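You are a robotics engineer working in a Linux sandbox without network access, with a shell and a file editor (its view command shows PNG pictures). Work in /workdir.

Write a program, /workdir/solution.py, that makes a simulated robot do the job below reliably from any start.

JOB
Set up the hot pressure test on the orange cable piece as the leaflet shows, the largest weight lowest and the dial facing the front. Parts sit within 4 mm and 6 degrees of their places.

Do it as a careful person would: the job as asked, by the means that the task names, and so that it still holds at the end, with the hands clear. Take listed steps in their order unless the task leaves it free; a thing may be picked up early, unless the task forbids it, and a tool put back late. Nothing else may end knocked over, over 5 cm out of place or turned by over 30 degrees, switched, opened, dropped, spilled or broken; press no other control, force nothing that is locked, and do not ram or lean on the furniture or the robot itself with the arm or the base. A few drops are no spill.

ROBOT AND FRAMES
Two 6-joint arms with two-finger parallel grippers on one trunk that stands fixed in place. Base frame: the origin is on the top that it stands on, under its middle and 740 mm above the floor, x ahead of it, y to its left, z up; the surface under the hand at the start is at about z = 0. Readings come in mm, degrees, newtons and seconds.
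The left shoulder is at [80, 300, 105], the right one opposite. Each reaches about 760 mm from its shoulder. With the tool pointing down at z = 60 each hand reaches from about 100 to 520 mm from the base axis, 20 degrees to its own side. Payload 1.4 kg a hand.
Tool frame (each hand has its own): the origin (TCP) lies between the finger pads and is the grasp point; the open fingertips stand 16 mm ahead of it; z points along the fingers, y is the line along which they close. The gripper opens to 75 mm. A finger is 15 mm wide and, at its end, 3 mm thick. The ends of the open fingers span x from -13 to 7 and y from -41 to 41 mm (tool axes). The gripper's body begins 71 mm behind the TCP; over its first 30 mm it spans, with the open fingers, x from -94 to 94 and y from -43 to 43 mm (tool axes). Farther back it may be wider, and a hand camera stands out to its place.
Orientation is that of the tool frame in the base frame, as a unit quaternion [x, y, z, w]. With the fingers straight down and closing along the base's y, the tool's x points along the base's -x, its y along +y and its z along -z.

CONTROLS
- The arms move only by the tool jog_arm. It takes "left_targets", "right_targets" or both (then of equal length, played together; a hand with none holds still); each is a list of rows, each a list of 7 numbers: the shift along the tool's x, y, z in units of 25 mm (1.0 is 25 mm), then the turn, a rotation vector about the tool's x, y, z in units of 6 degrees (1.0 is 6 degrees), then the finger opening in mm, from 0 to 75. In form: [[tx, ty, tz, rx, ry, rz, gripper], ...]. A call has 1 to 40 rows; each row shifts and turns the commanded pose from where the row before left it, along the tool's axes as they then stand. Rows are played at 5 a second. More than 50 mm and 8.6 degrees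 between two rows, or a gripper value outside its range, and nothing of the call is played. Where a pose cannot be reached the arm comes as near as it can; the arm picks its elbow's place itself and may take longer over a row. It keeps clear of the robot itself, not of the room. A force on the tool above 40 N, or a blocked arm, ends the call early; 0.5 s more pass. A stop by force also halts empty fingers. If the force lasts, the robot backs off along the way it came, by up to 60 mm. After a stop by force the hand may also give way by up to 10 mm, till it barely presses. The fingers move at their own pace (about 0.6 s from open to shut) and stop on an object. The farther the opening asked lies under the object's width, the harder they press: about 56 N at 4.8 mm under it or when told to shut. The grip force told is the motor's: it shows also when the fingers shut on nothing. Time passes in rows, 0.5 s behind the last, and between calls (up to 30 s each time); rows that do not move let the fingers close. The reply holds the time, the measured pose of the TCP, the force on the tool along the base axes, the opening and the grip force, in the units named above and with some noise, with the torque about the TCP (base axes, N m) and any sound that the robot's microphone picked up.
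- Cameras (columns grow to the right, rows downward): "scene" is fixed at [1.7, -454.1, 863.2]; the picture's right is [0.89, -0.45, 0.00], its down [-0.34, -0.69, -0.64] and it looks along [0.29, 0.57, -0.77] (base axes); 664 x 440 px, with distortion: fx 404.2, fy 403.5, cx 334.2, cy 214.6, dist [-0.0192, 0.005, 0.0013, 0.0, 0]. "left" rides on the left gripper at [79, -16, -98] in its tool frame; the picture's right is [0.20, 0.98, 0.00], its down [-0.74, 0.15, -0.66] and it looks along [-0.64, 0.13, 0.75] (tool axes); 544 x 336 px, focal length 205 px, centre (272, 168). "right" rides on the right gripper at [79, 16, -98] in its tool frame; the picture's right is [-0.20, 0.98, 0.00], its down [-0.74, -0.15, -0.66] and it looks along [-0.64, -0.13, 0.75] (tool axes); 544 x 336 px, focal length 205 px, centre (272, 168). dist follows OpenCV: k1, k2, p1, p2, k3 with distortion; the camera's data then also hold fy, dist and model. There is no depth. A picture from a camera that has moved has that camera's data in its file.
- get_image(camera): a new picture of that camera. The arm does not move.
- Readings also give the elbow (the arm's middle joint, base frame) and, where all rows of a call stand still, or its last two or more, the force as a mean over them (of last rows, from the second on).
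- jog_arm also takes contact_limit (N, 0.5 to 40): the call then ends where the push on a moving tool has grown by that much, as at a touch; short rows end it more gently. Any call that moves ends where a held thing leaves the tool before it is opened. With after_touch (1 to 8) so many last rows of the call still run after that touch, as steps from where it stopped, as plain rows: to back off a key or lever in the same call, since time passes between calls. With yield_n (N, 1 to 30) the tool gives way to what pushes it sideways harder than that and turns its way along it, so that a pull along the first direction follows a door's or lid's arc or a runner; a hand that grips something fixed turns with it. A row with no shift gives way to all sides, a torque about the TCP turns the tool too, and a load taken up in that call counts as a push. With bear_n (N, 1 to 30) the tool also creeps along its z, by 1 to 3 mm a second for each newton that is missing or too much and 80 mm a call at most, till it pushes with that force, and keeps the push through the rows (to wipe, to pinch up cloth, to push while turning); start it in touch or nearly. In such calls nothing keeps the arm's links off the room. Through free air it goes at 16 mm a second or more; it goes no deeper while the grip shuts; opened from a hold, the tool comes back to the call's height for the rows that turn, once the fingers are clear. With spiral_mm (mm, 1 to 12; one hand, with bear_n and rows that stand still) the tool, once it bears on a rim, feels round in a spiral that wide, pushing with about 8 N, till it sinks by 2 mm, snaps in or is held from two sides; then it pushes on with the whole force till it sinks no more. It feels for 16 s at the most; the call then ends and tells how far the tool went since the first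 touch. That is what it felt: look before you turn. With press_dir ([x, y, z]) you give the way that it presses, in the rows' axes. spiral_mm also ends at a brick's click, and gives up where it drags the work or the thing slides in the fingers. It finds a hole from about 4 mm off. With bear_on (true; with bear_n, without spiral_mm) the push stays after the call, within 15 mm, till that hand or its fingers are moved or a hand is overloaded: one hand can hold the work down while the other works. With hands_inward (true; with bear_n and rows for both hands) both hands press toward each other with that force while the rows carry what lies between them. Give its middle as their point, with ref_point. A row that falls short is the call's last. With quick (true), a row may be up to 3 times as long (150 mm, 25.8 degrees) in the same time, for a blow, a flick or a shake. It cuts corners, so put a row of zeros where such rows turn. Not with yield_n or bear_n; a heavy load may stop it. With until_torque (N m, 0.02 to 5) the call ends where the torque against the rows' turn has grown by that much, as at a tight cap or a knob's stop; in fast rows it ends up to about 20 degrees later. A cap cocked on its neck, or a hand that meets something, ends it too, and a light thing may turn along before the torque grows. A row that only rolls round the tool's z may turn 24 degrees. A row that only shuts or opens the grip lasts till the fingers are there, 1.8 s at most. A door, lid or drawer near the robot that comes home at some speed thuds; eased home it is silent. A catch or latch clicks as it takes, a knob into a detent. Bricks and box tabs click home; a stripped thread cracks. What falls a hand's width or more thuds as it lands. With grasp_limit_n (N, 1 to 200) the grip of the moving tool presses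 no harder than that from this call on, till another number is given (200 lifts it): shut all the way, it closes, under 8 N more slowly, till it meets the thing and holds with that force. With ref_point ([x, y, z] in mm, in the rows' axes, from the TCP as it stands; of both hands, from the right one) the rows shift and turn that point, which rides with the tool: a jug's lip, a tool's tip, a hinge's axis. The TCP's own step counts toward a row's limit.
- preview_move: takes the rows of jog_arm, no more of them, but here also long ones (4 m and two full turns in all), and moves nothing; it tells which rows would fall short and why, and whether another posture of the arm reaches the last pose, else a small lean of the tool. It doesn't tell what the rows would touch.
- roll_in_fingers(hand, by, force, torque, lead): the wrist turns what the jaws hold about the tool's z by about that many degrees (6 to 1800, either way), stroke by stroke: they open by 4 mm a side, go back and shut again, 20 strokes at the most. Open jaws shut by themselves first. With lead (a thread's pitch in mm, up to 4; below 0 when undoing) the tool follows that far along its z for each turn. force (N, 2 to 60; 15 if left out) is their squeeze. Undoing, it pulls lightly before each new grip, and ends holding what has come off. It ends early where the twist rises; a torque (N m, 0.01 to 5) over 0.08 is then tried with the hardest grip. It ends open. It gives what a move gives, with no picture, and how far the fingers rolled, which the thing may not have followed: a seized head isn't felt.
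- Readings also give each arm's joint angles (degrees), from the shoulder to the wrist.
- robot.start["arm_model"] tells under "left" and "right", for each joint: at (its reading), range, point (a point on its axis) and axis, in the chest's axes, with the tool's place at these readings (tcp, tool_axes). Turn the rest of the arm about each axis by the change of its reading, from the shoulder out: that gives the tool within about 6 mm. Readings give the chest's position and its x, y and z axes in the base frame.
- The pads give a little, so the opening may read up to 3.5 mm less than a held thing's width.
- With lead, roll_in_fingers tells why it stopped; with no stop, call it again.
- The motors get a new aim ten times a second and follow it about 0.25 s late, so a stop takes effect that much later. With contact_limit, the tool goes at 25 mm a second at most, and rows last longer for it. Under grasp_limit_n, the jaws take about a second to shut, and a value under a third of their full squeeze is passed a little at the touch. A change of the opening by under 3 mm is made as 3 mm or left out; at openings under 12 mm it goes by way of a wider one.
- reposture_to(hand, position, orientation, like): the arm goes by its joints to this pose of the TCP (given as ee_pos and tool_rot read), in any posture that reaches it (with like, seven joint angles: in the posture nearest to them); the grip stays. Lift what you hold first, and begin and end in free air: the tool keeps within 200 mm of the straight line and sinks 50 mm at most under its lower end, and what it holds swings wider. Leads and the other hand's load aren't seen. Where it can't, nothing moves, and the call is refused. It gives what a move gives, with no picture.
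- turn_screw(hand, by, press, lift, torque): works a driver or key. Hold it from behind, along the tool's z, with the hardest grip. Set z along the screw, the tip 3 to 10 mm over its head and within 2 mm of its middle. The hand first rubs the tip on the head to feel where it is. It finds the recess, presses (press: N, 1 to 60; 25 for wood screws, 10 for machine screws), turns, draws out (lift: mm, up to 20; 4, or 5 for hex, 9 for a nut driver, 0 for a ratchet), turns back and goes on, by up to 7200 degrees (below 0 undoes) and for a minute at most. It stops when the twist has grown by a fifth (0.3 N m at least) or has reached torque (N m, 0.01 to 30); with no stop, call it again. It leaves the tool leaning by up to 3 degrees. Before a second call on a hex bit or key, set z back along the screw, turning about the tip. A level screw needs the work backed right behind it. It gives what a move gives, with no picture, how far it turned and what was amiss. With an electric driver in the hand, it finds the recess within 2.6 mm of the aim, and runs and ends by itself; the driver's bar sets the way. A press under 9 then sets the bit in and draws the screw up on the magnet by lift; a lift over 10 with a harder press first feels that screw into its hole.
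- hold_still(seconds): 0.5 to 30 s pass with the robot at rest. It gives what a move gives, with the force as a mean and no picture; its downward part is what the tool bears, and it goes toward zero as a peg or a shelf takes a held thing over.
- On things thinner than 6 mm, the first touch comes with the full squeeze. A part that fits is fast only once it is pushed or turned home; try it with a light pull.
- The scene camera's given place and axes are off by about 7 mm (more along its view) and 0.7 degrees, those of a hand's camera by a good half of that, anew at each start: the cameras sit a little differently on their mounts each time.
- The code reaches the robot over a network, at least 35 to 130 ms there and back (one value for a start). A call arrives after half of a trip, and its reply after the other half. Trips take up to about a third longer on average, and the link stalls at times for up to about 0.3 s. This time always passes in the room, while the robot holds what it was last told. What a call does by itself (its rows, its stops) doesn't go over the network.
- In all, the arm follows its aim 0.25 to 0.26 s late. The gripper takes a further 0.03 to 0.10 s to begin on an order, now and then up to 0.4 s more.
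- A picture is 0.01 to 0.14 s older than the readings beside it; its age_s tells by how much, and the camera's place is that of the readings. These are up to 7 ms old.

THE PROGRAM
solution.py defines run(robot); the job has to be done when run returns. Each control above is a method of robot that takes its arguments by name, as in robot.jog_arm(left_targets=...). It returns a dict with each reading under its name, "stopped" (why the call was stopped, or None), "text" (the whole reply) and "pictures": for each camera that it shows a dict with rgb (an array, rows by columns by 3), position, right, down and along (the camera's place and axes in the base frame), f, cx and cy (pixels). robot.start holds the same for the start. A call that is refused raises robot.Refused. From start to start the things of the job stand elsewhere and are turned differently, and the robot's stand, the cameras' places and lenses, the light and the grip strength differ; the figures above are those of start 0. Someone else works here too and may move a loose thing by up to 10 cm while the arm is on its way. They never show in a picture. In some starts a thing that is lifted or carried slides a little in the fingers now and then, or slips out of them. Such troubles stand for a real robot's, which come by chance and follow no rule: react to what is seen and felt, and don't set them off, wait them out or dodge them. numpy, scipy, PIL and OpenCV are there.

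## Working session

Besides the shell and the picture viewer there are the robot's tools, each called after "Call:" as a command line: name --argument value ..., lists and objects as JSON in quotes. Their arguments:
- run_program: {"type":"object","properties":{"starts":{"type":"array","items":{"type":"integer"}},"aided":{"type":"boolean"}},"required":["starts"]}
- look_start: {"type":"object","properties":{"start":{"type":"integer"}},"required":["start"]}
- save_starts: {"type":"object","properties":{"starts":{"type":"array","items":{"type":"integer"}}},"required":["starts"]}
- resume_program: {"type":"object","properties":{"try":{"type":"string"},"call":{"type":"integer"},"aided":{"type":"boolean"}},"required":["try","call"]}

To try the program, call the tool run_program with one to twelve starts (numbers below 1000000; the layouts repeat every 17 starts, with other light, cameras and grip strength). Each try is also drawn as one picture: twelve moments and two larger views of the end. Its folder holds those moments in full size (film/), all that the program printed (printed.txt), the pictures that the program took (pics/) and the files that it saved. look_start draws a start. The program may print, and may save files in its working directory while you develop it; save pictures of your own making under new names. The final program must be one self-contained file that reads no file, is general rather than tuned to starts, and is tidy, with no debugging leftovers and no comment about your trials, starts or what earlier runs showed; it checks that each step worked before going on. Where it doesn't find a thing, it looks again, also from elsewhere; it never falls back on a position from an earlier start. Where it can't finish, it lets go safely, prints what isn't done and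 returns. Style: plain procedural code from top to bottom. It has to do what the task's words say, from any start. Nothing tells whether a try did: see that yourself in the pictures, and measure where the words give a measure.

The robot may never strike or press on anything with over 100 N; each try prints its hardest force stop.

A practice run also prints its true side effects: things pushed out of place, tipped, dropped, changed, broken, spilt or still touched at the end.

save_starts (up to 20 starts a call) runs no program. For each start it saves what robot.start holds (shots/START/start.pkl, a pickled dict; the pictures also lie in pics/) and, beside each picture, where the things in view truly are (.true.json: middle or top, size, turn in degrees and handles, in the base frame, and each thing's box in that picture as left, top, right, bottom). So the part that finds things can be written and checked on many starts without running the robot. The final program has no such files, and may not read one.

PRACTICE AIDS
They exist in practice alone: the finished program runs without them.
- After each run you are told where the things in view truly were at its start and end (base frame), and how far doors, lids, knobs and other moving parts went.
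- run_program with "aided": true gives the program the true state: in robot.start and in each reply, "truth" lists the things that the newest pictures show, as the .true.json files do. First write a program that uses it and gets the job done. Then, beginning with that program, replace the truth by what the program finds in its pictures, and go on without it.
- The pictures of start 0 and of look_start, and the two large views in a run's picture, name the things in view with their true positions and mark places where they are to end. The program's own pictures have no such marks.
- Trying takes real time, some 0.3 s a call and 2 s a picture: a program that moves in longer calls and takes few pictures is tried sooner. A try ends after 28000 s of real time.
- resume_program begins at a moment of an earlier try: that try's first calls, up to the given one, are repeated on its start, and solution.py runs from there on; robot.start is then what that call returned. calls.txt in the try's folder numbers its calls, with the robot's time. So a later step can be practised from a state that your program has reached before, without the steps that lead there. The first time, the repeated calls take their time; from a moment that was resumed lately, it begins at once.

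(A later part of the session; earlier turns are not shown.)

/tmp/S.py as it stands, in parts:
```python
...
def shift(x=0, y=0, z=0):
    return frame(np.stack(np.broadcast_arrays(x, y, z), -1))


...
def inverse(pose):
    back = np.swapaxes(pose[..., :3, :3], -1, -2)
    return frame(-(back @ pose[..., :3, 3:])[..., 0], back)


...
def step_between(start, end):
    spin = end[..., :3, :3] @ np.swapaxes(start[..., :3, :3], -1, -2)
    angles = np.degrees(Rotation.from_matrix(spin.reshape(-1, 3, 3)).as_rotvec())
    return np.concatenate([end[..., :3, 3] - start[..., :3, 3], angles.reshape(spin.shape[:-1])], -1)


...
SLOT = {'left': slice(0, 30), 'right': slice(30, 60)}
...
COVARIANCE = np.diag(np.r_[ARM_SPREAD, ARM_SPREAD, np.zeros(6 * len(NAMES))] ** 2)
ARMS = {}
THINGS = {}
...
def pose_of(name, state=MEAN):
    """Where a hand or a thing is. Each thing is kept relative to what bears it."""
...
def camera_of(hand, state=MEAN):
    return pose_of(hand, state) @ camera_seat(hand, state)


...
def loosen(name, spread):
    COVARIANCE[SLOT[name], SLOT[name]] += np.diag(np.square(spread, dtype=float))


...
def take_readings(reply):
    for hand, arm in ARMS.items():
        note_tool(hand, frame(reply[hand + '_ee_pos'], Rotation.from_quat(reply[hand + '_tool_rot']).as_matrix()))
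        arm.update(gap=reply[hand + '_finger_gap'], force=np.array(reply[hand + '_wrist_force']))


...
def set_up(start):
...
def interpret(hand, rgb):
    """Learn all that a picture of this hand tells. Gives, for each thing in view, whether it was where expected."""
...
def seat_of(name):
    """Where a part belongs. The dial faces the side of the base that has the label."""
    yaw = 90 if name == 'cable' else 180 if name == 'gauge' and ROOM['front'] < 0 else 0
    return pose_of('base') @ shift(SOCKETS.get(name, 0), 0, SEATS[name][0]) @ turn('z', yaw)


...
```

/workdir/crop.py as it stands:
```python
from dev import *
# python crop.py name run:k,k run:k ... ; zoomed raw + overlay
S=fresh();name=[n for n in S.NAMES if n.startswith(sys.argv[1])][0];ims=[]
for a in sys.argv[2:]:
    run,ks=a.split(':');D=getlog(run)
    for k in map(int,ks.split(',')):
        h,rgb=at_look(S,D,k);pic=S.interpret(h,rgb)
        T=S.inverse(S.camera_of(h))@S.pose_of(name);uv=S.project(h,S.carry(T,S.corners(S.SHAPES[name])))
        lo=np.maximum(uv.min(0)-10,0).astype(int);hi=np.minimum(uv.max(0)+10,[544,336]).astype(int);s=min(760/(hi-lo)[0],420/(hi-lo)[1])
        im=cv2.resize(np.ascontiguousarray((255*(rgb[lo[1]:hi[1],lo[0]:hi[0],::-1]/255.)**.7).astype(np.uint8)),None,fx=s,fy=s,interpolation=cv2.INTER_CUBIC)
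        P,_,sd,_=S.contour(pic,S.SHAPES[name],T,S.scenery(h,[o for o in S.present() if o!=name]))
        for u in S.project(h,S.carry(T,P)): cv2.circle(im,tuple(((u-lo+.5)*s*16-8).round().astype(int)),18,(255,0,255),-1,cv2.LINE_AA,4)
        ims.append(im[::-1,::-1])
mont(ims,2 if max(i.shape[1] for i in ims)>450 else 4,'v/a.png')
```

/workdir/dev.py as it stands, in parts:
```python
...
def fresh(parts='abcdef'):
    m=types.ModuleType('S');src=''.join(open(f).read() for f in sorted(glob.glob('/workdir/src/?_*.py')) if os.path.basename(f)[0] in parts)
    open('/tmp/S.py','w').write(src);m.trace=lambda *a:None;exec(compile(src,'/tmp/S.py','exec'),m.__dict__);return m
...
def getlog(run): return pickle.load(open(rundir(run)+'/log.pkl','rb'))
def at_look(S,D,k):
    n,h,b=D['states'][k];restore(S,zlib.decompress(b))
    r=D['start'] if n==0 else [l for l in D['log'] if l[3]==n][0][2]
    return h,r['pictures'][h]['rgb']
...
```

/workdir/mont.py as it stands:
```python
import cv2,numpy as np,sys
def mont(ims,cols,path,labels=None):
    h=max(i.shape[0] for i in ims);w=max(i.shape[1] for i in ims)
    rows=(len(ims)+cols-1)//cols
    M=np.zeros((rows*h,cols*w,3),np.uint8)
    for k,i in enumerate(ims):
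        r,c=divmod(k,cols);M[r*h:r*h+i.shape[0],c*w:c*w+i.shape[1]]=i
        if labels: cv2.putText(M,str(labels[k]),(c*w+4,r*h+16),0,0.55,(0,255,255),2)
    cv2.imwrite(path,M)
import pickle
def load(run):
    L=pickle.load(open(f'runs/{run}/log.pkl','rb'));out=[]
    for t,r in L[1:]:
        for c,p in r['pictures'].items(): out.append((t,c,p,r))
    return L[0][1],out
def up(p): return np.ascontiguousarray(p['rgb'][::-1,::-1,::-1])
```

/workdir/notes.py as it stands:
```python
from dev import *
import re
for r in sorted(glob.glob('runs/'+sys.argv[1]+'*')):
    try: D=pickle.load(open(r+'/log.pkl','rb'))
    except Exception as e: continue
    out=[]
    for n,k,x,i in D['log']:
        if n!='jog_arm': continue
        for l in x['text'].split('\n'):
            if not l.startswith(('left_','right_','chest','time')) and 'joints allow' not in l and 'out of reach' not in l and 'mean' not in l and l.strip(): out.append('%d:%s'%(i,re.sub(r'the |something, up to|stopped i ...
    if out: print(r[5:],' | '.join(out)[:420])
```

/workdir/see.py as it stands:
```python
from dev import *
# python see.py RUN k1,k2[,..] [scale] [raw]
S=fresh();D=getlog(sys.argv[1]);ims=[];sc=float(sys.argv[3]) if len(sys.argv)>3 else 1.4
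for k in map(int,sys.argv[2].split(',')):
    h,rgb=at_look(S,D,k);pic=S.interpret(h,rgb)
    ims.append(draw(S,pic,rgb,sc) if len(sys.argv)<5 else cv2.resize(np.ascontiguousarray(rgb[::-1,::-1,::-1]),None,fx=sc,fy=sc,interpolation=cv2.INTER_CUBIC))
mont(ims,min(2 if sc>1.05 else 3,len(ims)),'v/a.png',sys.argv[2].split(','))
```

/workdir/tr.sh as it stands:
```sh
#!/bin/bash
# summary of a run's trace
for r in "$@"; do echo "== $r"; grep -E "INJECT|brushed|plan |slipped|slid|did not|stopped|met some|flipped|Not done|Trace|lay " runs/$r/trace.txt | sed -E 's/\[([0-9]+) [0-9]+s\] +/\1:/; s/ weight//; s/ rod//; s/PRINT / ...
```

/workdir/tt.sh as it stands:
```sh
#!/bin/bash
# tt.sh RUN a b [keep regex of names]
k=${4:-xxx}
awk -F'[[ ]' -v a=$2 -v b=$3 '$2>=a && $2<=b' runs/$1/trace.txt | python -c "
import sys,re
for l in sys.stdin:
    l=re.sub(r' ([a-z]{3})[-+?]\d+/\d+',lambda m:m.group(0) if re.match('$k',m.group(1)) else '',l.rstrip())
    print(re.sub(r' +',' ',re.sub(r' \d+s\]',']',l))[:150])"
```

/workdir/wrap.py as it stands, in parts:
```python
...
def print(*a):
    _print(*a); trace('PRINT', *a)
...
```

View /workdir/v/a.png

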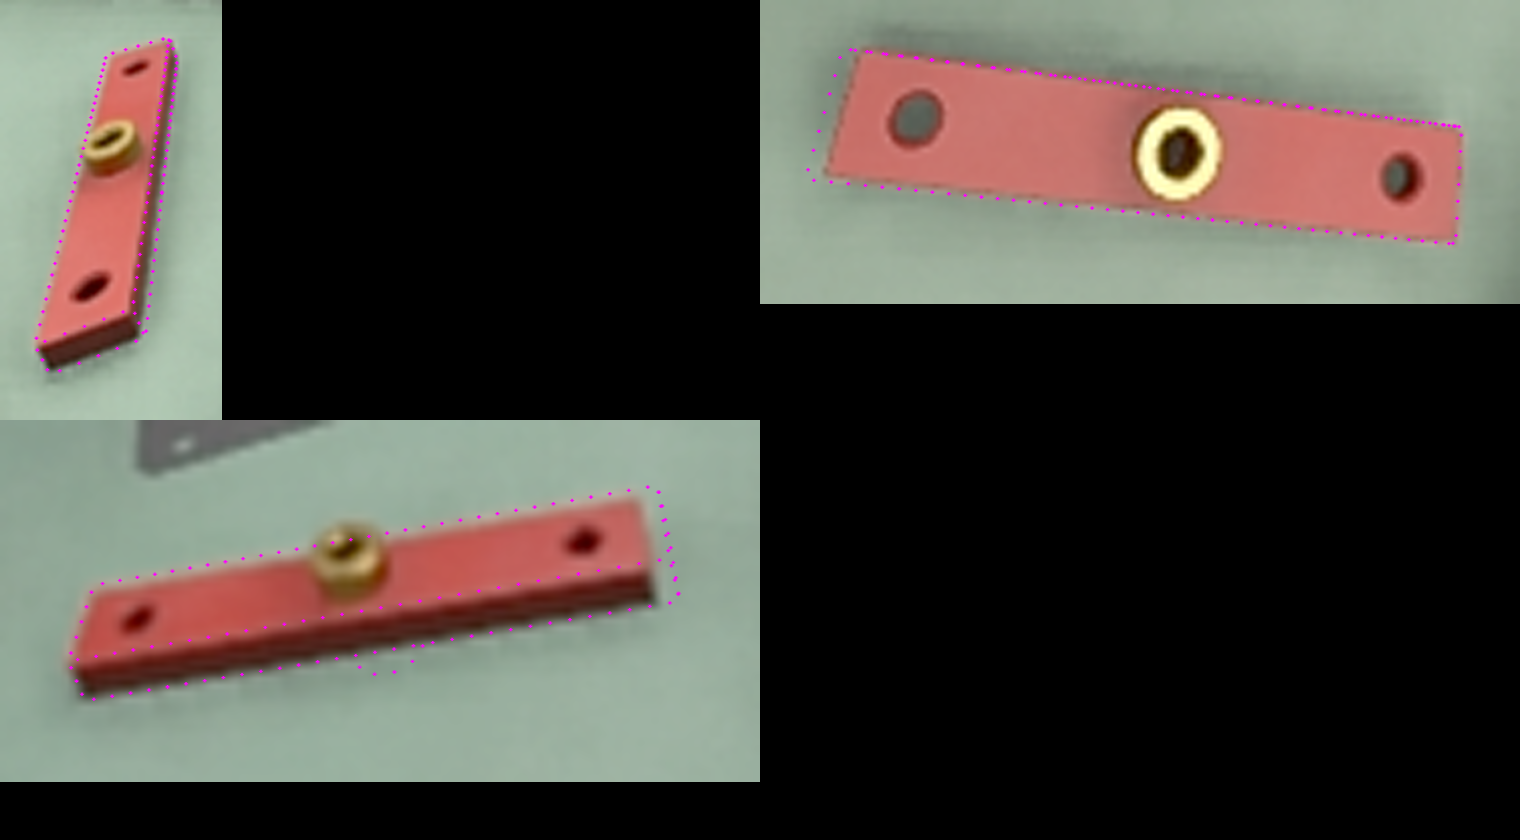

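```bash
cd /workdir; grep -n "plan gauge" runs/019_start4[34]/trace.txt; a=$(grep "plan gauge" runs/019_start43/trace.txt | tail -1 | sed -E 's/\[([0-9]+) .*/\1/'); ./tt.sh 019_start43 $a 999 'gau|bri' | grep -v "seated? [^g]"; cat calls.py cmd.py
```

```text
runs/019_start43/trace.txt:284:[372 105s] plan gauge left 53 base lean 24.86
runs/019_start43/trace.txt:299:[387 114s] plan gauge left 53 base lean 24.37
runs/019_start44/trace.txt:235:[296 78s] plan gauge left 53 None lean 19.16
runs/019_start44/trace.txt:247:[316 91s] plan gauge left 53 base lean 40.0
[387] strayed gauge [-20.9 0. 23.2] 58.26 12.43 0.8
[387] gauge flipped 0.12 27.68
[387] look 107 l bri+96/39 gau+86/179
[387] direct gauge 1457 86.65
[387] plan gauge left 53 base lean 24.37
[390] look 108 l gau+80/208
[390] pick gauge off [ 0.1 -0. 1.2 -0.2 -0.7 0.3] to go [-21.6 -21.8 -67.3 0.1 -0.3 0.7]
[393] look 109 l gau+66/324
[393] pick gauge off [-0.1 -0.2 1.1 -0.5 -0.6 0.3] to go [-0. -1.3 -0. -0.5 0.1 0.1]
[394] gap 53.0 53
[396] look 110 l gau+83/276
[396] insert gauge merit 20.71 [0. 0.]
[398] look 111 l bri+92/155 gau+68/278
[400] watch [ 60.9 -71.1 249.1] [-0.3 0.9 -0.4] [ 1. 0.3 -0. ]
[401] look 112 r bri+88/143 gau+68/40
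[401] over [-0. 2.4 16.3 1.4 2.2 -0.3]
[406] look 113 r bri+89/142 gau+63/59
[407] look 114 l bri+84/168 gau+63/279
[407] over [1.5 0.8 7.6 0.3 0.2 0.2]
[413] lag [ 1. -0.3 1.2] [ 0.2 0.1 -0.5]
[414] look 115 r bri+91/131 gau+70/55
[414] entered [ 1.3 -0.3 1.1]
[415] lag [ 0.9 -1.5 2. ] [ 1.1 1. -1.3]
[416] look 116 r bri+91/112 gau+78/37
[416] down [ 1.5 -1.3 0.9 -0.2 0. 0.3] [ 1.1 1. -1.3]
[420] look 117 l bri+81/156 gau+56/200
[420] seated? gauge [ 0.1 -0.8 0.8 0.6 0. 0.4]
[420] seated? gauge [ 0.1 -0.8 0.8 0.6 0. 0.4]
[423] look 118 r bri+87/116 gau?39/124
[425] seated? gauge [ 0.1 -0.7 0.8 0.6 0. 0.4]
[425] PRINT The test is set up.
[425] end
from dev import *
S=fresh();D=getlog(sys.argv[1]);a,b=map(int,sys.argv[2:4])
for n,k,r,i in D['log']:
    if a<=i<=b:
        if n=='get_image': print(i,'image',k);continue
        h='left' if 'left_targets' in k else 'right';R=np.array(k[h+'_targets'])
        print(i,h[0],len(R),'sum',(R[:,:6].sum(0)*[25,25,25,6,6,6]).round(1),'g%.0f'%R[-1,6],'->',np.array(r[h+'_ee_pos']),'q',np.array(r[h+'_joint angles']).round()[[0,1,3,4,5,6]] if h+'_joint angles' in r else '','F',np.array(r[h+'_wrist_force']).round(),r[h+'_finger_gap'],*[x[-110:] for x in r['text'].split('\n') if 'reach' in x or 'sound' in x.lower() or 'stop' in x])
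from dev import *
# cmd.py RUN a-b,c-d : exact command vs reading, in joints
S=fresh();D=getlog(sys.argv[1]);spans=[tuple(map(int,s.split('-'))) for s in sys.argv[2].split(',')]
S.set_up(D['start']);C={h:S.ARMS[h]['reading'].copy() for h in S.SIDE};np.set_printoptions(precision=2,suppress=True,linewidth=200,sign=' ',floatmode='fixed')
last={}
for n,k,r,i in D['log']:
    if n!='jog_arm':continue
    h='left' if 'left_targets' in k else 'right';R=np.array(k[h+'_targets']);q0=S.joint_angles(S.inverse(S.arm_foot(h))@C[h]);r0=S.ARMS[h]['q'];p0=S.ARMS[h]['reading'][:3,3]
    for row in R: C[h]=C[h]@S.nudge(row[:6]*S.ROW_UNITS)
    S.take_readings(r);q=S.joint_angles(S.inverse(S.arm_foot(h))@C[h])
    for a,b in spans:
        if i==a: print('q',S.ARMS[h]['q'].round())
        if a<=i<=b: print(i,h[0],len(R),'dc',(q-q0)[:5],'dq',(S.ARMS[h]['q']-r0)[:5],'c-r',(q-S.ARMS[h]['q'])[:5],'dp',(S.ARMS[h]['reading'][:3,3]-p0).round(1))
```

```bash
cd /workdir; export OMP_NUM_THREADS=1; python calls.py 019_start43 413 425; python crop.py gau 019_start43:110,114,115,116,117,118; cat runs/019_start43/printed.txt | tail -5
```

```text
413 l 6 sum [13.3 18.5  5.2 -0.2  0.1  0.2] g0 -> [288.9 -15.8 241.2] q [ 67. -21. 129.   3. 135.  73.] F [ 0.  0. -0.] 53.0
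414 image {'camera': 'right'}
415 l 8 sum [16.4 22.3  5.8 -0.   0.   0.7] g0 -> [287.  -17.6 216.2] q [ 68. -20. 134.  -3. 136.  73.] F [ 1.  1. -1.] 53.0
416 image {'camera': 'right'}
417 l 2 sum [-3.8 -6.2 -0.3  0.4 -0.3 -0.5] g0 -> [287.4 -17.5 216.6] q [ 68. -20. 134.  -3. 136.  73.] F [ 0. -0.  0.] 53.0
418 l 4 sum [0. 0. 0. 0. 0. 0.] g64 -> [288.4 -18.8 220.9] q [ 68. -20. 134.  -4. 135.  73.] F [-0.  1. -1.] 63.8
419 l 11 sum [ -6.6  -8.  -76.2   0.8  -0.3  -1.3] g64 -> [222.    3.7 249.3] q [ 82. -30. 133.  12. 149.  82.] F [ 2.  1. -2.] 63.8
420 image {'camera': 'left'}
421 l 34 sum [-175.6  357.2  106.6  -56.6   22.9   26.9] g64 -> [213.8 426.6 256.8] q [-41. -22.  92.  83.  88.   0.] F [-1. -1. -1.] 63.8
422 r 15 sum [-16.3 181.6  18.5  -6.5  32.3  -3.7] g27 -> [ 200.5 -170.1  198.3] q [ 62. -30. 113.  78.  99. -60.] F [0. 1. 2.] 27.4
423 image {'camera': 'right'}
424 l 6 sum [  1.6 -51.2  -2.6   5.9  -0.2  13.9] g64 -> [240.6 383.6 260.2] q [-26. -22.  91.  84.  88.  -0.] F [-0.  0. -2.] 63.8
425 r 40 sum [ 149.4 -249.7  -65.5   34.1   12.2  136.8] g27 -> [ 239.9 -381.1  264.9] q [-25. -23.  90.  84.  90.   0.] F [ 0. -1.  2.] 27.4
The right arm stopped: stopped in row 3 (right hand): the held thing left the tool; the commanded pose is now the measured one
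The bridge slipped out of the fingers.
The left arm stopped: injected
The gauge slipped out of the fingers.
The test is set up.
```

View /workdir/v/a.png

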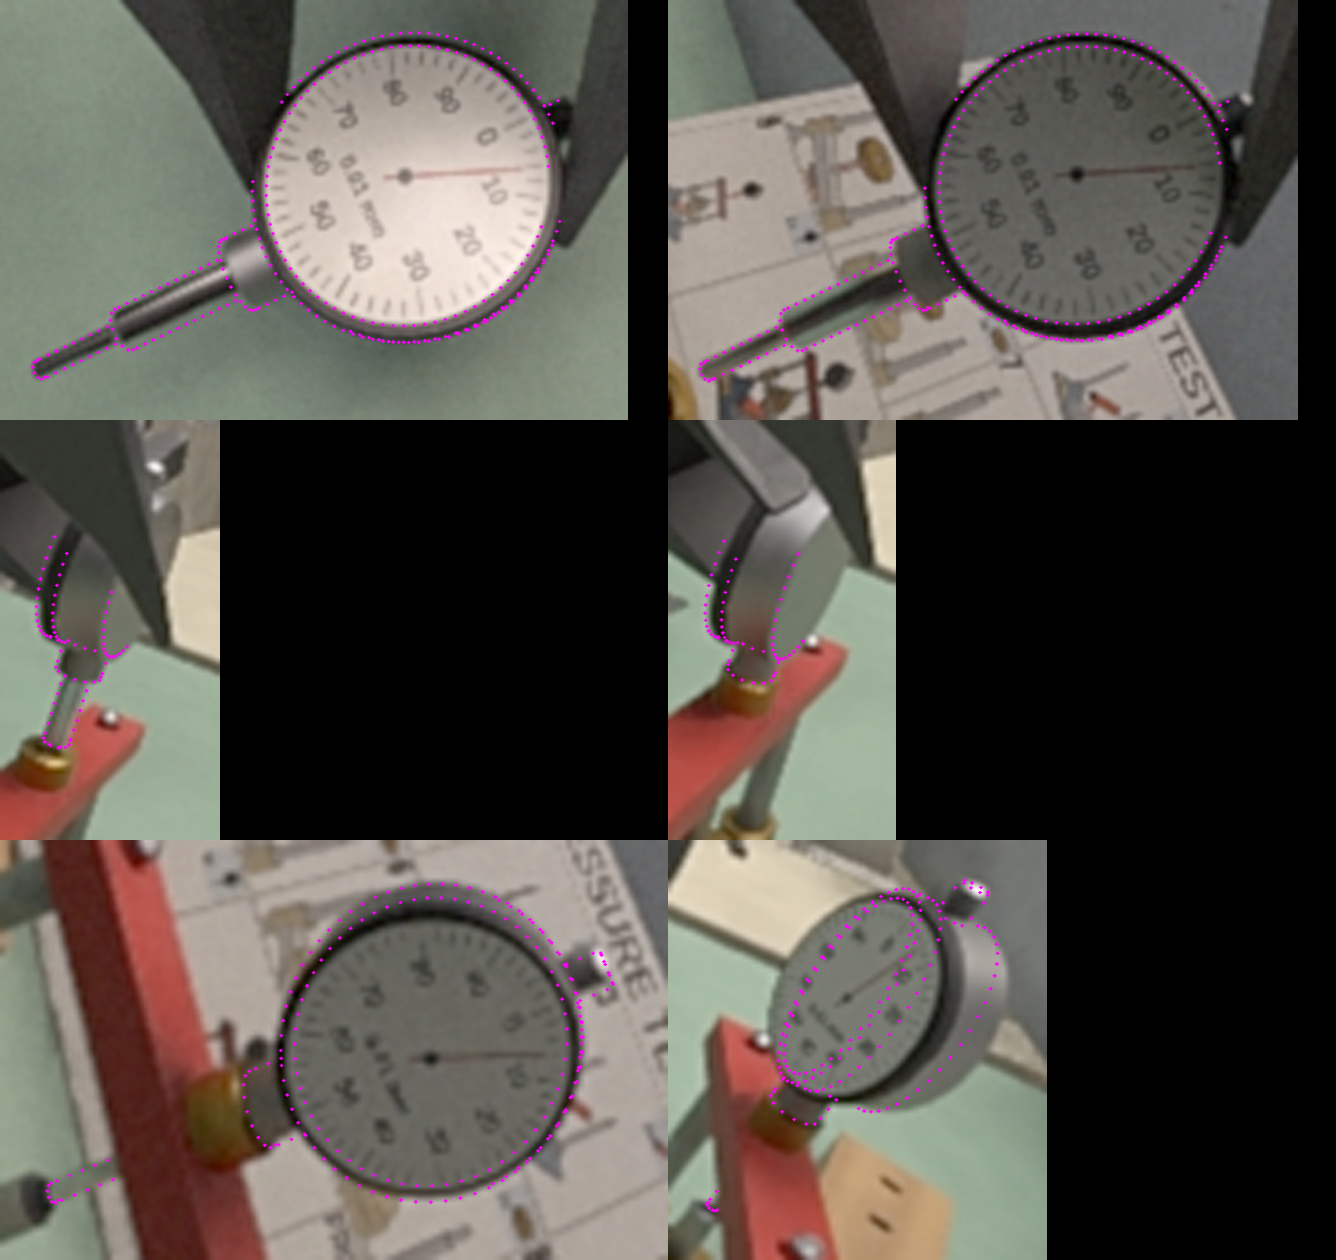

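```bash
cd /workdir; cat > a.py <<'E'
from dev import *
S=fresh();R=[]
for run in sorted(glob.glob('runs/01[4-9]_*')):
    try: D=pickle.load(open(run+'/log.pkl','rb'))
    except Exception as e: continue
    for k,(n,h,b) in enumerate(D['states']):
        if k<len(D['states'])-8: continue
        h,rgb=at_look(S,D,k)
        if S.THINGS.get('gauge',{}).get('on')!='base': continue
        r=[l for l in D['log'] if l[3]==n][0][2];tr={t['name']:t for t in r.get('truth',[])}
        if 'dent gauge' not in tr: continue
        by={0:-90,1:-90,2:-90,4:180}.get(int(run.split('start')[1])%17,None)
        b=tr.get('pressure rig base')
        if b is None: continue
        true=(tr['dent gauge']['yaw']-b['yaw']+180)%360-180
        S.loosen('gauge',[0,0,0,0,0,10]);p=S.interpret(h,rgb)
        est=S.step_between(S.seat_of('gauge'),S.pose_of('gauge'))[5]
        eye=(S.inverse(S.pose_of('gauge')@S.shift(z=21))@S.camera_of(h))[:3,3];d=np.linalg.norm(eye)
        f=p['fits'].get('gauge',{})
        R.append((abs(eye[1])/d,run[5:],k,eye/d,d,est-true,true,np.sqrt(S.COVARIANCE[S.SLOT['gauge'],S.SLOT['gauge']][5,5]),f.get('score',0),f.get('count',0),p['seen'].get('gauge')))
for r in sorted(R,key=lambda r:r[0]): print('%s %d'%r[1:3],r[3].round(1),'d%.0f err %.1f true %.1f sd %.1f %.2f/%d %s'%r[4:])
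E
OMP_NUM_THREADS=1 python a.py
```

```text
019_start39 189 [-1. -0.  0.] d263 err 1.5 true -2.0 sd 10.0 0.14/37 False
016_start11 90 [-0.9 -0.1  0.4] d198 err 2.2 true 60.0 sd 0.5 0.86/140 True
019_start39 184 [-1.  -0.1  0.1] d196 err 1.8 true 31.0 sd 0.5 0.65/161 True
017_start5 109 [-1.  -0.1  0.1] d194 err 2.7 true 0.0 sd 0.5 0.83/141 True
016_start11 93 [-0.9 -0.1  0.4] d194 err 2.1 true 0.0 sd 0.5 0.86/146 True
019_start39 188 [-1.  -0.1  0.1] d193 err 1.5 true -2.0 sd 0.5 0.52/153 True
017_start12 86 [-1.   0.1  0. ] d267 err -0.1 true 0.0 sd 10.0 0.21/30 False
016_start11 91 [-1.  -0.1  0.2] d132 err 4.7 true 60.0 sd 0.4 0.63/216 True
017_start5 106 [-1.  -0.1  0.1] d195 err 0.1 true 29.0 sd 0.5 0.72/162 True
019_start34 122 [ 1.  -0.1  0.1] d296 err -0.8 true 1.0 sd 10.2 0.30/3 None
017_start15 108 [ 1.  -0.1  0.1] d329 err 1.9 true -1.0 sd 0.8 0.60/86 True
019_start39 185 [-1.  -0.2 -0.1] d131 err 0.2 true 31.0 sd 0.5 0.48/240 True
017_start5 107 [-1.  -0.2 -0.1] d133 err -0.2 true 29.0 sd 0.5 0.53/187 True
019_start36 146 [-1.  -0.2  0.1] d277 err -0.1 true 0.0 sd 10.0 0.00/0 None
017_start5 110 [-1.   0.3 -0. ] d310 err 1.1 true 0.0 sd 1.4 0.54/70 True
019_start34 123 [ 0.9 -0.3  0.1] d310 err 3.8 true 1.0 sd 1.0 0.49/109 True
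019_start34 124 [ 0.9 -0.3  0.3] d251 err -0.8 true 1.0 sd 0.7 0.65/137 True
019_start44 111 [ 0.9  0.4 -0. ] d323 err 4.5 true -6.0 sd 2.3 0.48/76 True
016_start20 95 [ 0.9 -0.4  0.2] d262 err 0.3 true -1.0 sd 0.7 0.63/129 True
014_start2 119 [-0.9 -0.4  0.2] d458 err 182.6 true -78.0 sd 10.2 0.00/0 None
019_start36 145 [ 0.1 -0.4  0.9] d210 err -0.1 true 0.0 sd 0.6 0.89/121 True
017_start12 85 [ 0.1 -0.5  0.9] d209 err -0.1 true 0.0 sd 0.6 0.75/123 True
016_start8 80 [ 0.8 -0.5  0.2] d209 err 0.0 true 0.0 sd 0.6 0.64/152 True
014_start2 120 [ 0.8 -0.5  0.2] d494 err 15.8 true -78.0 sd 1.4 0.77/100 True
015_start14 105 [ 0.8 -0.6  0.2] d300 err 0.2 true 0.0 sd 1.8 0.80/55 True
014_start2 123 [-0.8 -0.6  0.1] d328 err 182.6 true -78.0 sd 10.2 0.13/50 False
015_start14 106 [ 0.7 -0.7  0.1] d273 err 1.6 true 0.0 sd 0.8 0.70/130 True
019_start43 118 [ 0.6 -0.7  0.3] d276 err -0.0 true 26.0 sd 0.9 0.70/116 True
014_start2 124 [-0.6 -0.8  0.1] d353 err 177.0 true -78.0 sd 5.6 0.49/29 True
016_start11 94 [ 0.6 -0.8  0. ] d265 err 2.1 true 0.0 sd 10.0 0.00/0 None
015_start2 102 [ 0.6 -0.8  0.3] d252 err 178.6 true -180.0 sd 10.4 0.34/83 None
016_start9 86 [-0.5 -0.8  0.3] d266 err -0.7 true 0.0 sd 1.1 0.77/76 True
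014_start2 122 [-0.3  0.8  0.4] d184 err 182.6 true -78.0 sd 10.2 0.00/0 None
014_start2 125 [-0.5 -0.8  0.1] d517 err 182.6 true -78.0 sd 10.2 0.00/0 None
015_start3 168 [ 0.1 -0.9  0.5] d215 err -177.0 true 177.0 sd 10.4 0.41/117 None
015_start14 104 [ 0.  -0.9 -0.5] d199 err -0.4 true 0.0 sd 10.2 0.15/181 False
017_start0 83 [ 0.1 -0.9  0.5] d196 err -1.0 true -3.0 sd 0.8 0.81/159 True
017_start0 86 [ 0.1 -0.9  0.5] d196 err -0.3 true 0.0 sd 0.8 0.80/163 True
019_start34 121 [-0.3 -0.9 -0.3] d180 err -0.8 true 1.0 sd 10.2 0.15/225 False
015_start3 163 [-0.1  0.9  0.4] d189 err -358.7 true 179.0 sd 1.5 0.51/133 True
015_start3 167 [-0.1  0.9  0.4] d185 err 0.5 true 177.0 sd 1.5 0.50/134 True
017_start0 82 [-0.3 -0.9 -0.3] d181 err -1.5 true -3.0 sd 0.8 0.78/205 True
015_start10 105 [ 0.2 -0.9  0.4] d246 err 1.4 true 2.0 sd 1.2 0.74/146 True
014_start13 85 [-0.1 -0.9  0.4] d264 err -2.6 true 1.0 sd 1.6 0.87/60 True
017_start7 83 [ 0.1 -0.9  0.3] d242 err -2.3 true 0.0 sd 4.1 0.69/42 True
015_start2 101 [ 0.1 -1.   0.3] d188 err 178.6 true -180.0 sd 10.4 0.37/194 None
019_start44 110 [ 0.  -1.   0.3] d202 err 1.5 true -6.0 sd 1.1 0.82/190 True
014_start2 121 [0.2 1.  0.2] d292 err 182.6 true -78.0 sd 10.2 0.10/55 False
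017_start5 105 [-0.1 -1.   0.3] d197 err -0.8 true 29.0 sd 1.0 0.83/203 True
015_start10 104 [-0.1 -1.  -0.3] d172 err -2.6 true 2.0 sd 0.9 0.77/230 True
015_start2 98 [ 0.1 -1.   0.3] d189 err -181.2 true 90.0 sd 10.0 0.15/201 False
016_start8 79 [ 0.1 -1.   0.3] d201 err 0.5 true 0.0 sd 1.0 0.86/201 True
019_start39 183 [-0.1 -1.   0.3] d182 err -1.6 true 31.0 sd 1.1 0.82/215 True
017_start0 84 [ 0.1 -1.   0.2] d129 err -0.2 true -3.0 sd 0.8 0.86/278 True
016_start20 94 [ 0.1 -1.   0.2] d189 err 1.2 true -1.0 sd 0.9 0.84/219 True
015_start3 164 [ 0.1 -1.   0.2] d125 err -179.2 true 179.0 sd 10.0 0.43/267 None
016_start20 91 [ 0.1 -1.   0.2] d178 err 0.7 true -106.0 sd 1.2 0.58/221 True
014_start1 76 [-0.2 -1.   0.1] d272 err -2.7 true 0.0 sd 1.6 0.79/89 True
016_start11 89 [-0.1 -1.  -0.2] d192 err -0.8 true 60.0 sd 1.1 0.89/186 True
014_start13 84 [-0.1 -1.   0.2] d196 err -1.2 true 1.0 sd 1.4 0.91/194 True
014_start1 75 [ 0.1 -1.  -0.1] d205 err 0.5 true 0.0 sd 1.3 0.75/194 True
017_start0 87 [-0.1 -1.   0.1] d306 err 0.2 true 0.0 sd 9.9 0.50/21 True
015_start3 162 [ 0.1 -1.   0.2] d195 err -178.8 true 179.0 sd 10.2 0.39/198 None
016_start9 85 [-0.1 -1.   0.2] d199 err -0.9 true 0.0 sd 1.5 0.84/192 True
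019_start43 117 [ 0.  -1.   0.2] d201 err -23.5 true 26.0 sd 2.4 0.55/198 True
017_start7 82 [-0.1 -1.   0.1] d193 err -1.0 true 0.0 sd 1.8 0.77/188 True
016_start20 92 [ 0.1 -1.   0. ] d127 err 1.3 true -106.0 sd 1.5 0.56/221 True
015_start2 99 [ 0.1 -1.   0. ] d124 err -181.2 true 90.0 sd 10.0 0.18/247 False
017_start15 107 [ 0.1 -1.  -0.1] d198 err 1.1 true -1.0 sd 2.1 0.78/178 True
016_start20 90 [0.  1.  0.1] d201 err -4.7 true -106.0 sd 1.9 0.57/134 True
015_start2 97 [-0. -1. -0.] d202 err -2.1 true 90.0 sd 2.0 0.67/144 True
```

```bash
cd /workdir; export OMP_NUM_THREADS=1; ./tr.sh 019_start38 | cut -c1-900; ./tt.sh 019_start38 0 999 'hol|inn|out' | grep -A14 "slipped" | head -50
```

```text
== 019_start38
4:gauge flipped 0.1 17.4|17:inner r 49.9|31:INJECT inner 110|32:The r arm stopped: injected|33:The inner slipped out of the fingers.|40:inner r 49.6|52:inner r 50.4|91:The l arm stopped: out of reach|92:The l arm has brushed against something.|94:The r arm stopped: out of reach|102:inner r 60.9|113:inner r 60.7|126:inner r 60.4|133:inner r 48.1|142:inner r 56.3|157:The l arm stopped: out of reach|158:The l arm stopped: out of reach|163:The l arm stopped: out of reach|167:The l arm stopped: out of reach|202:The l arm stopped: out of reach|207:The l arm has brushed against something.|208:The l arm has brushed against something.|211:The l arm stopped: out of reach|216:The l arm has brushed against something.|217:The l arm stopped: out of reach|224:inner r 56.1|231:inner r 60.5|236:inner r 60.5|241:inner r 60.0|250:inner r 60.0|264:The l arm stopped: out of reach|291:inner r 60.5|310:The l a
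[33] PRINT The inner rod slipped out of the fingers.
[36] look 15 r hol+88/63 out+85/57
[38] look 16 r hol+93/122 out+87/51 inn?2/31
[40] strayed inner rod [0. 0. 6.] 16.36 10.57 0.8
[40] look 17 r hol+94/90 out+88/44 inn+80/47
[40] direct inner rod 146 106.15
[40] plan inner rod right 12 base lean 49.63
[43] look 18 r hol+88/129 out+76/38 inn?39/93
[43] pick inner rod off [-0. 0. -0. 0. 0. 0.] to go [ 53.8 18.2 -53.4 -0. 0.4 -0.2]
[47] look 19 r hol+87/194 out+69/49 inn-18/61
[47] pick inner rod off [-0.1 -0. -0. 0. 0. 0. ] to go [-0.4 0.3 -0.7 0. 0.2 0. ]
[48] gap 0.0 12
[52] look 20 r hol+83/115 out+89/30 inn+55/41
[52] direct inner rod 145 103.69
[52] plan inner rod right 12 base lean 50.41
```

```bash
cd /workdir; export OMP_NUM_THREADS=1; python see.py 019_start38 15,16,17,18,20,30 1.4; python notes.py '019_start38' | head -20 | cut -c1-250
```

```text
019_start38 91:left forearm leant on  6 N | 92:left forearm leant on  5 N | 207:left forearm leant on  9 N | 208:left forearm leant on  7 N | 216:left forearm leant on  4 N | 359:left forearm leant on  7 N | 360:left forearm leant on  5 N | 366:left 
```

View /workdir/v/a.png

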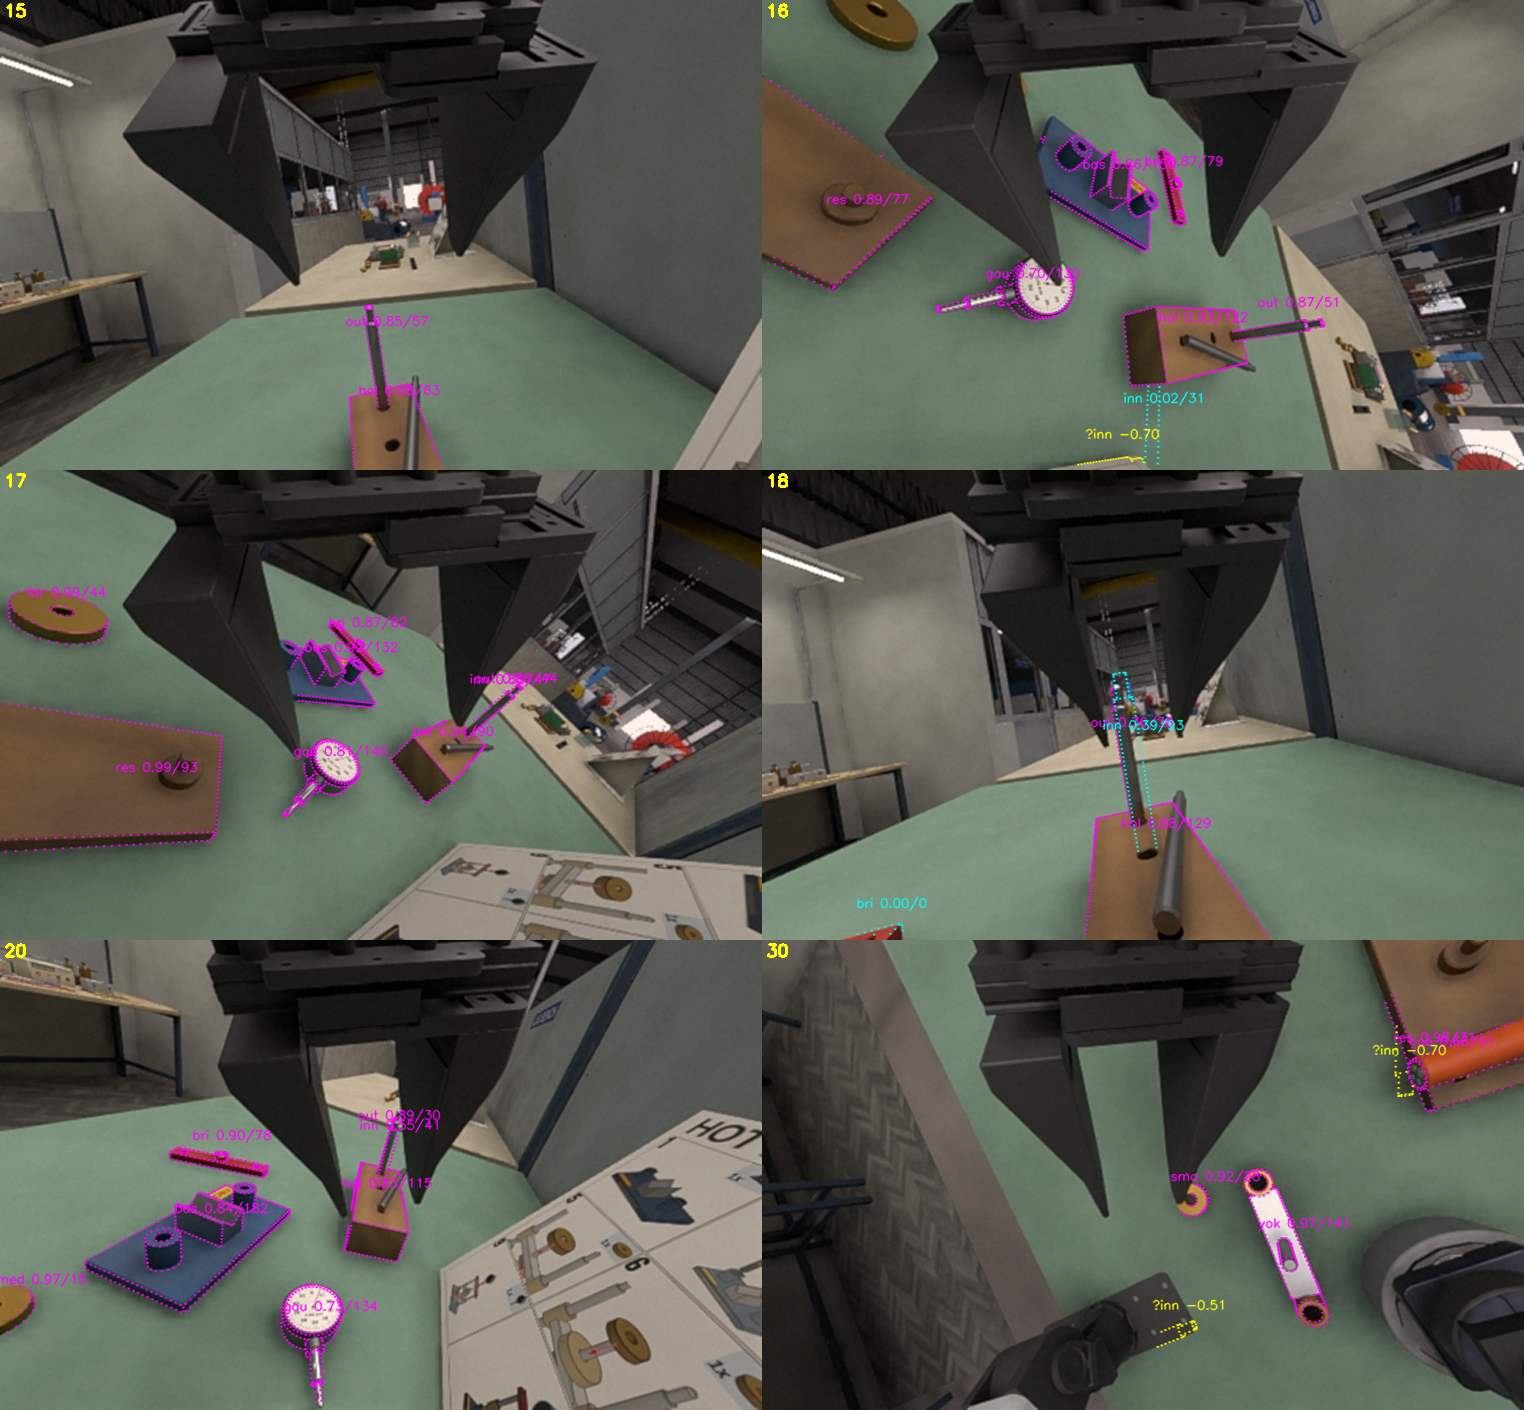

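```bash
cd /workdir; export OMP_NUM_THREADS=1; cat > a.py <<'E'
from dev import *
import re
S=fresh();D=getlog('019_start38');S.set_up(D['start'])
for n,k,r,i in D['log']:
    if n=='jog_arm' and ('leant' in r['text'] or 'out of reach' in r['text']) and i<380:
        S.take_readings(r);h='left' if 'left_targets' in k else 'right'
        t=[x for x in re.split('[\n;]',r['text']) if 'leant' in x or 'reach' in x]
        print(i,h[0],len(k[h+'_targets']),S.ARMS['left']['q'].round(),S.ARMS['right']['q'].round(),[x[:150] for x in t])
E
python a.py | cut -c1-330
```

```text
91 l 33 [-78.  22.  56.  82.  10. -33.] [ 39. -23.  89.  85.  -1.  -1.] ['left hand out of reach, approached as far as the arm can: row 29 (row 29: the arm would meet the other arm', 'the left forearm leant on something, up to 6 N']
92 l 26 [ -2. -23.  94.  82.   0.  -2.] [ 39. -23.  89.  85.  -0.  -1.] ['the left forearm leant on something, up to 5 N']
94 r 22 [-21. -22.  93.  82.  -0.  -2.] [70. 21. 79. 59. 39.  2.] ['right hand out of reach, approached as far as the arm can: row 20 (row 20: the arm would meet the other arm']
157 l 28 [-63.  19.  71.  68. -27.  60.] [ 39. -22.  90.  84.   0.  -0.] ['left hand out of reach, approached as far as the arm can: row 23 (row 23: the arm would meet the other arm']
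158 l 10 [-64.  26.  53.  82. -26.  63.] [ 39. -23.  90.  87.   1.  -1.] ['left hand out of reach, approached as far as the arm can: row 5 (row 5: the arm would meet the other arm']
163 l 23 [-64.  12.  84.  53.  -2.  -1.] [ 40. -22.  90.  84.  -1.   1.] ['left hand out of reach, approached as far as the arm can: row 21 (row 21: the arm would meet the other arm']
167 l 23 [-65.  15.  71.  72. -23. -58.] [ 40. -22.  90.  84.  -0.   0.] ['left hand out of reach, approached as far as the arm can: row 18 (row 18: the arm would meet the other arm']
202 l 26 [-64.  11.  86.  46.  -3. -10.] [ 41. -22.  90.  84.  -0.   1.] ['left hand out of reach, approached as far as the arm can: row 22 (row 22: the arm would meet the other arm']
207 l 27 [-80.  15.  83.  47.  -2.  31.] [ 39. -24.  91.  85.  -3.  -1.] ['the left forearm leant on something, up to 9 N']
208 l 25 [-65.  23.  56.  81.   1.   9.] [ 40. -23.  90.  84.  -1.  -1.] ['the left forearm leant on something, up to 7 N']
211 l 23 [-73.   7.  93.  39.  -9.   2.] [ 39. -23.  90.  84.  -2.  -1.] ['left hand out of reach, approached as far as the arm can: row 22 (row 22: the arm would meet the other arm']
216 l 17 [-79.  13.  90.  35. -38.   4.] [ 39. -23.  90.  84.  -2.  -0.] ['the left forearm leant on something, up to 4 N']
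217 l 20 [-66.   8.  86.  58. -38.  32.] [ 39. -23.  90.  84.  -1.  -0.] ['left hand out of reach, approached as far as the arm can: row 18 (row 18: the arm would meet the other arm']
264 l 20 [-74.   9.  84.  48.  12. -24.] [ 31.  25.  71.  67. -30.  25.] ['left hand out of reach, approached as far as the arm can: row 19 (row 19: the arm would meet the other arm']
310 l 34 [-61.  27.  61.  85. -37.  90.] [ 40. -23.  91.  88.   1.  -0.] ['left hand out of reach, approached as far as the arm can: row 32 (row 32: the arm would meet the other arm']
320 r 21 [-76.  26.  69.  70. -48.  84.] [ 34. -15.  73.  85.   0.  -0.] ['right hand out of reach, approached as far as the arm can: row 17 (row 17: the arm would meet the other arm']
359 l 24 [-70.   9.  77.  63. -11.  -2.] [ 40. -23.  90.  85.  -3.   1.] ['the left forearm leant on something, up to 7 N']
360 l 20 [-55.   2. 106.  35. -20. -11.] [ 40. -23.  90.  85.  -1.   1.] ['the left forearm leant on something, up to 5 N']
365 l 33 [-62.  14.  89.  36. -52.   8.] [ 40. -23.  90.  85.  -1.   1.] ['left hand out of reach, approached as far as the arm can: row 29 (row 29: the arm would meet the other arm']
366 l 36 [-77.  18.  67.  80.  10. -33.] [ 39. -24.  90.  86.  -3.   1.] ['left hand out of reach, approached as far as the arm can: row 32 (row 32: the arm would meet the other arm', 'the left forearm leant on something, up to 9 N']
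367 l 39 [-54.  24.  70.  69. -43.  96.] [ 40. -23.  90.  85.  -1.   1.] ['the left forearm leant on something, up to 9 N']
372 l 27 [-61.  21.  71.  57. -31.   9.] [ 39. -24.  90.  91.   0.  -1.] ['left hand out of reach, approached as far as the arm can: row 23 (row 23: the arm would meet the other arm']
```

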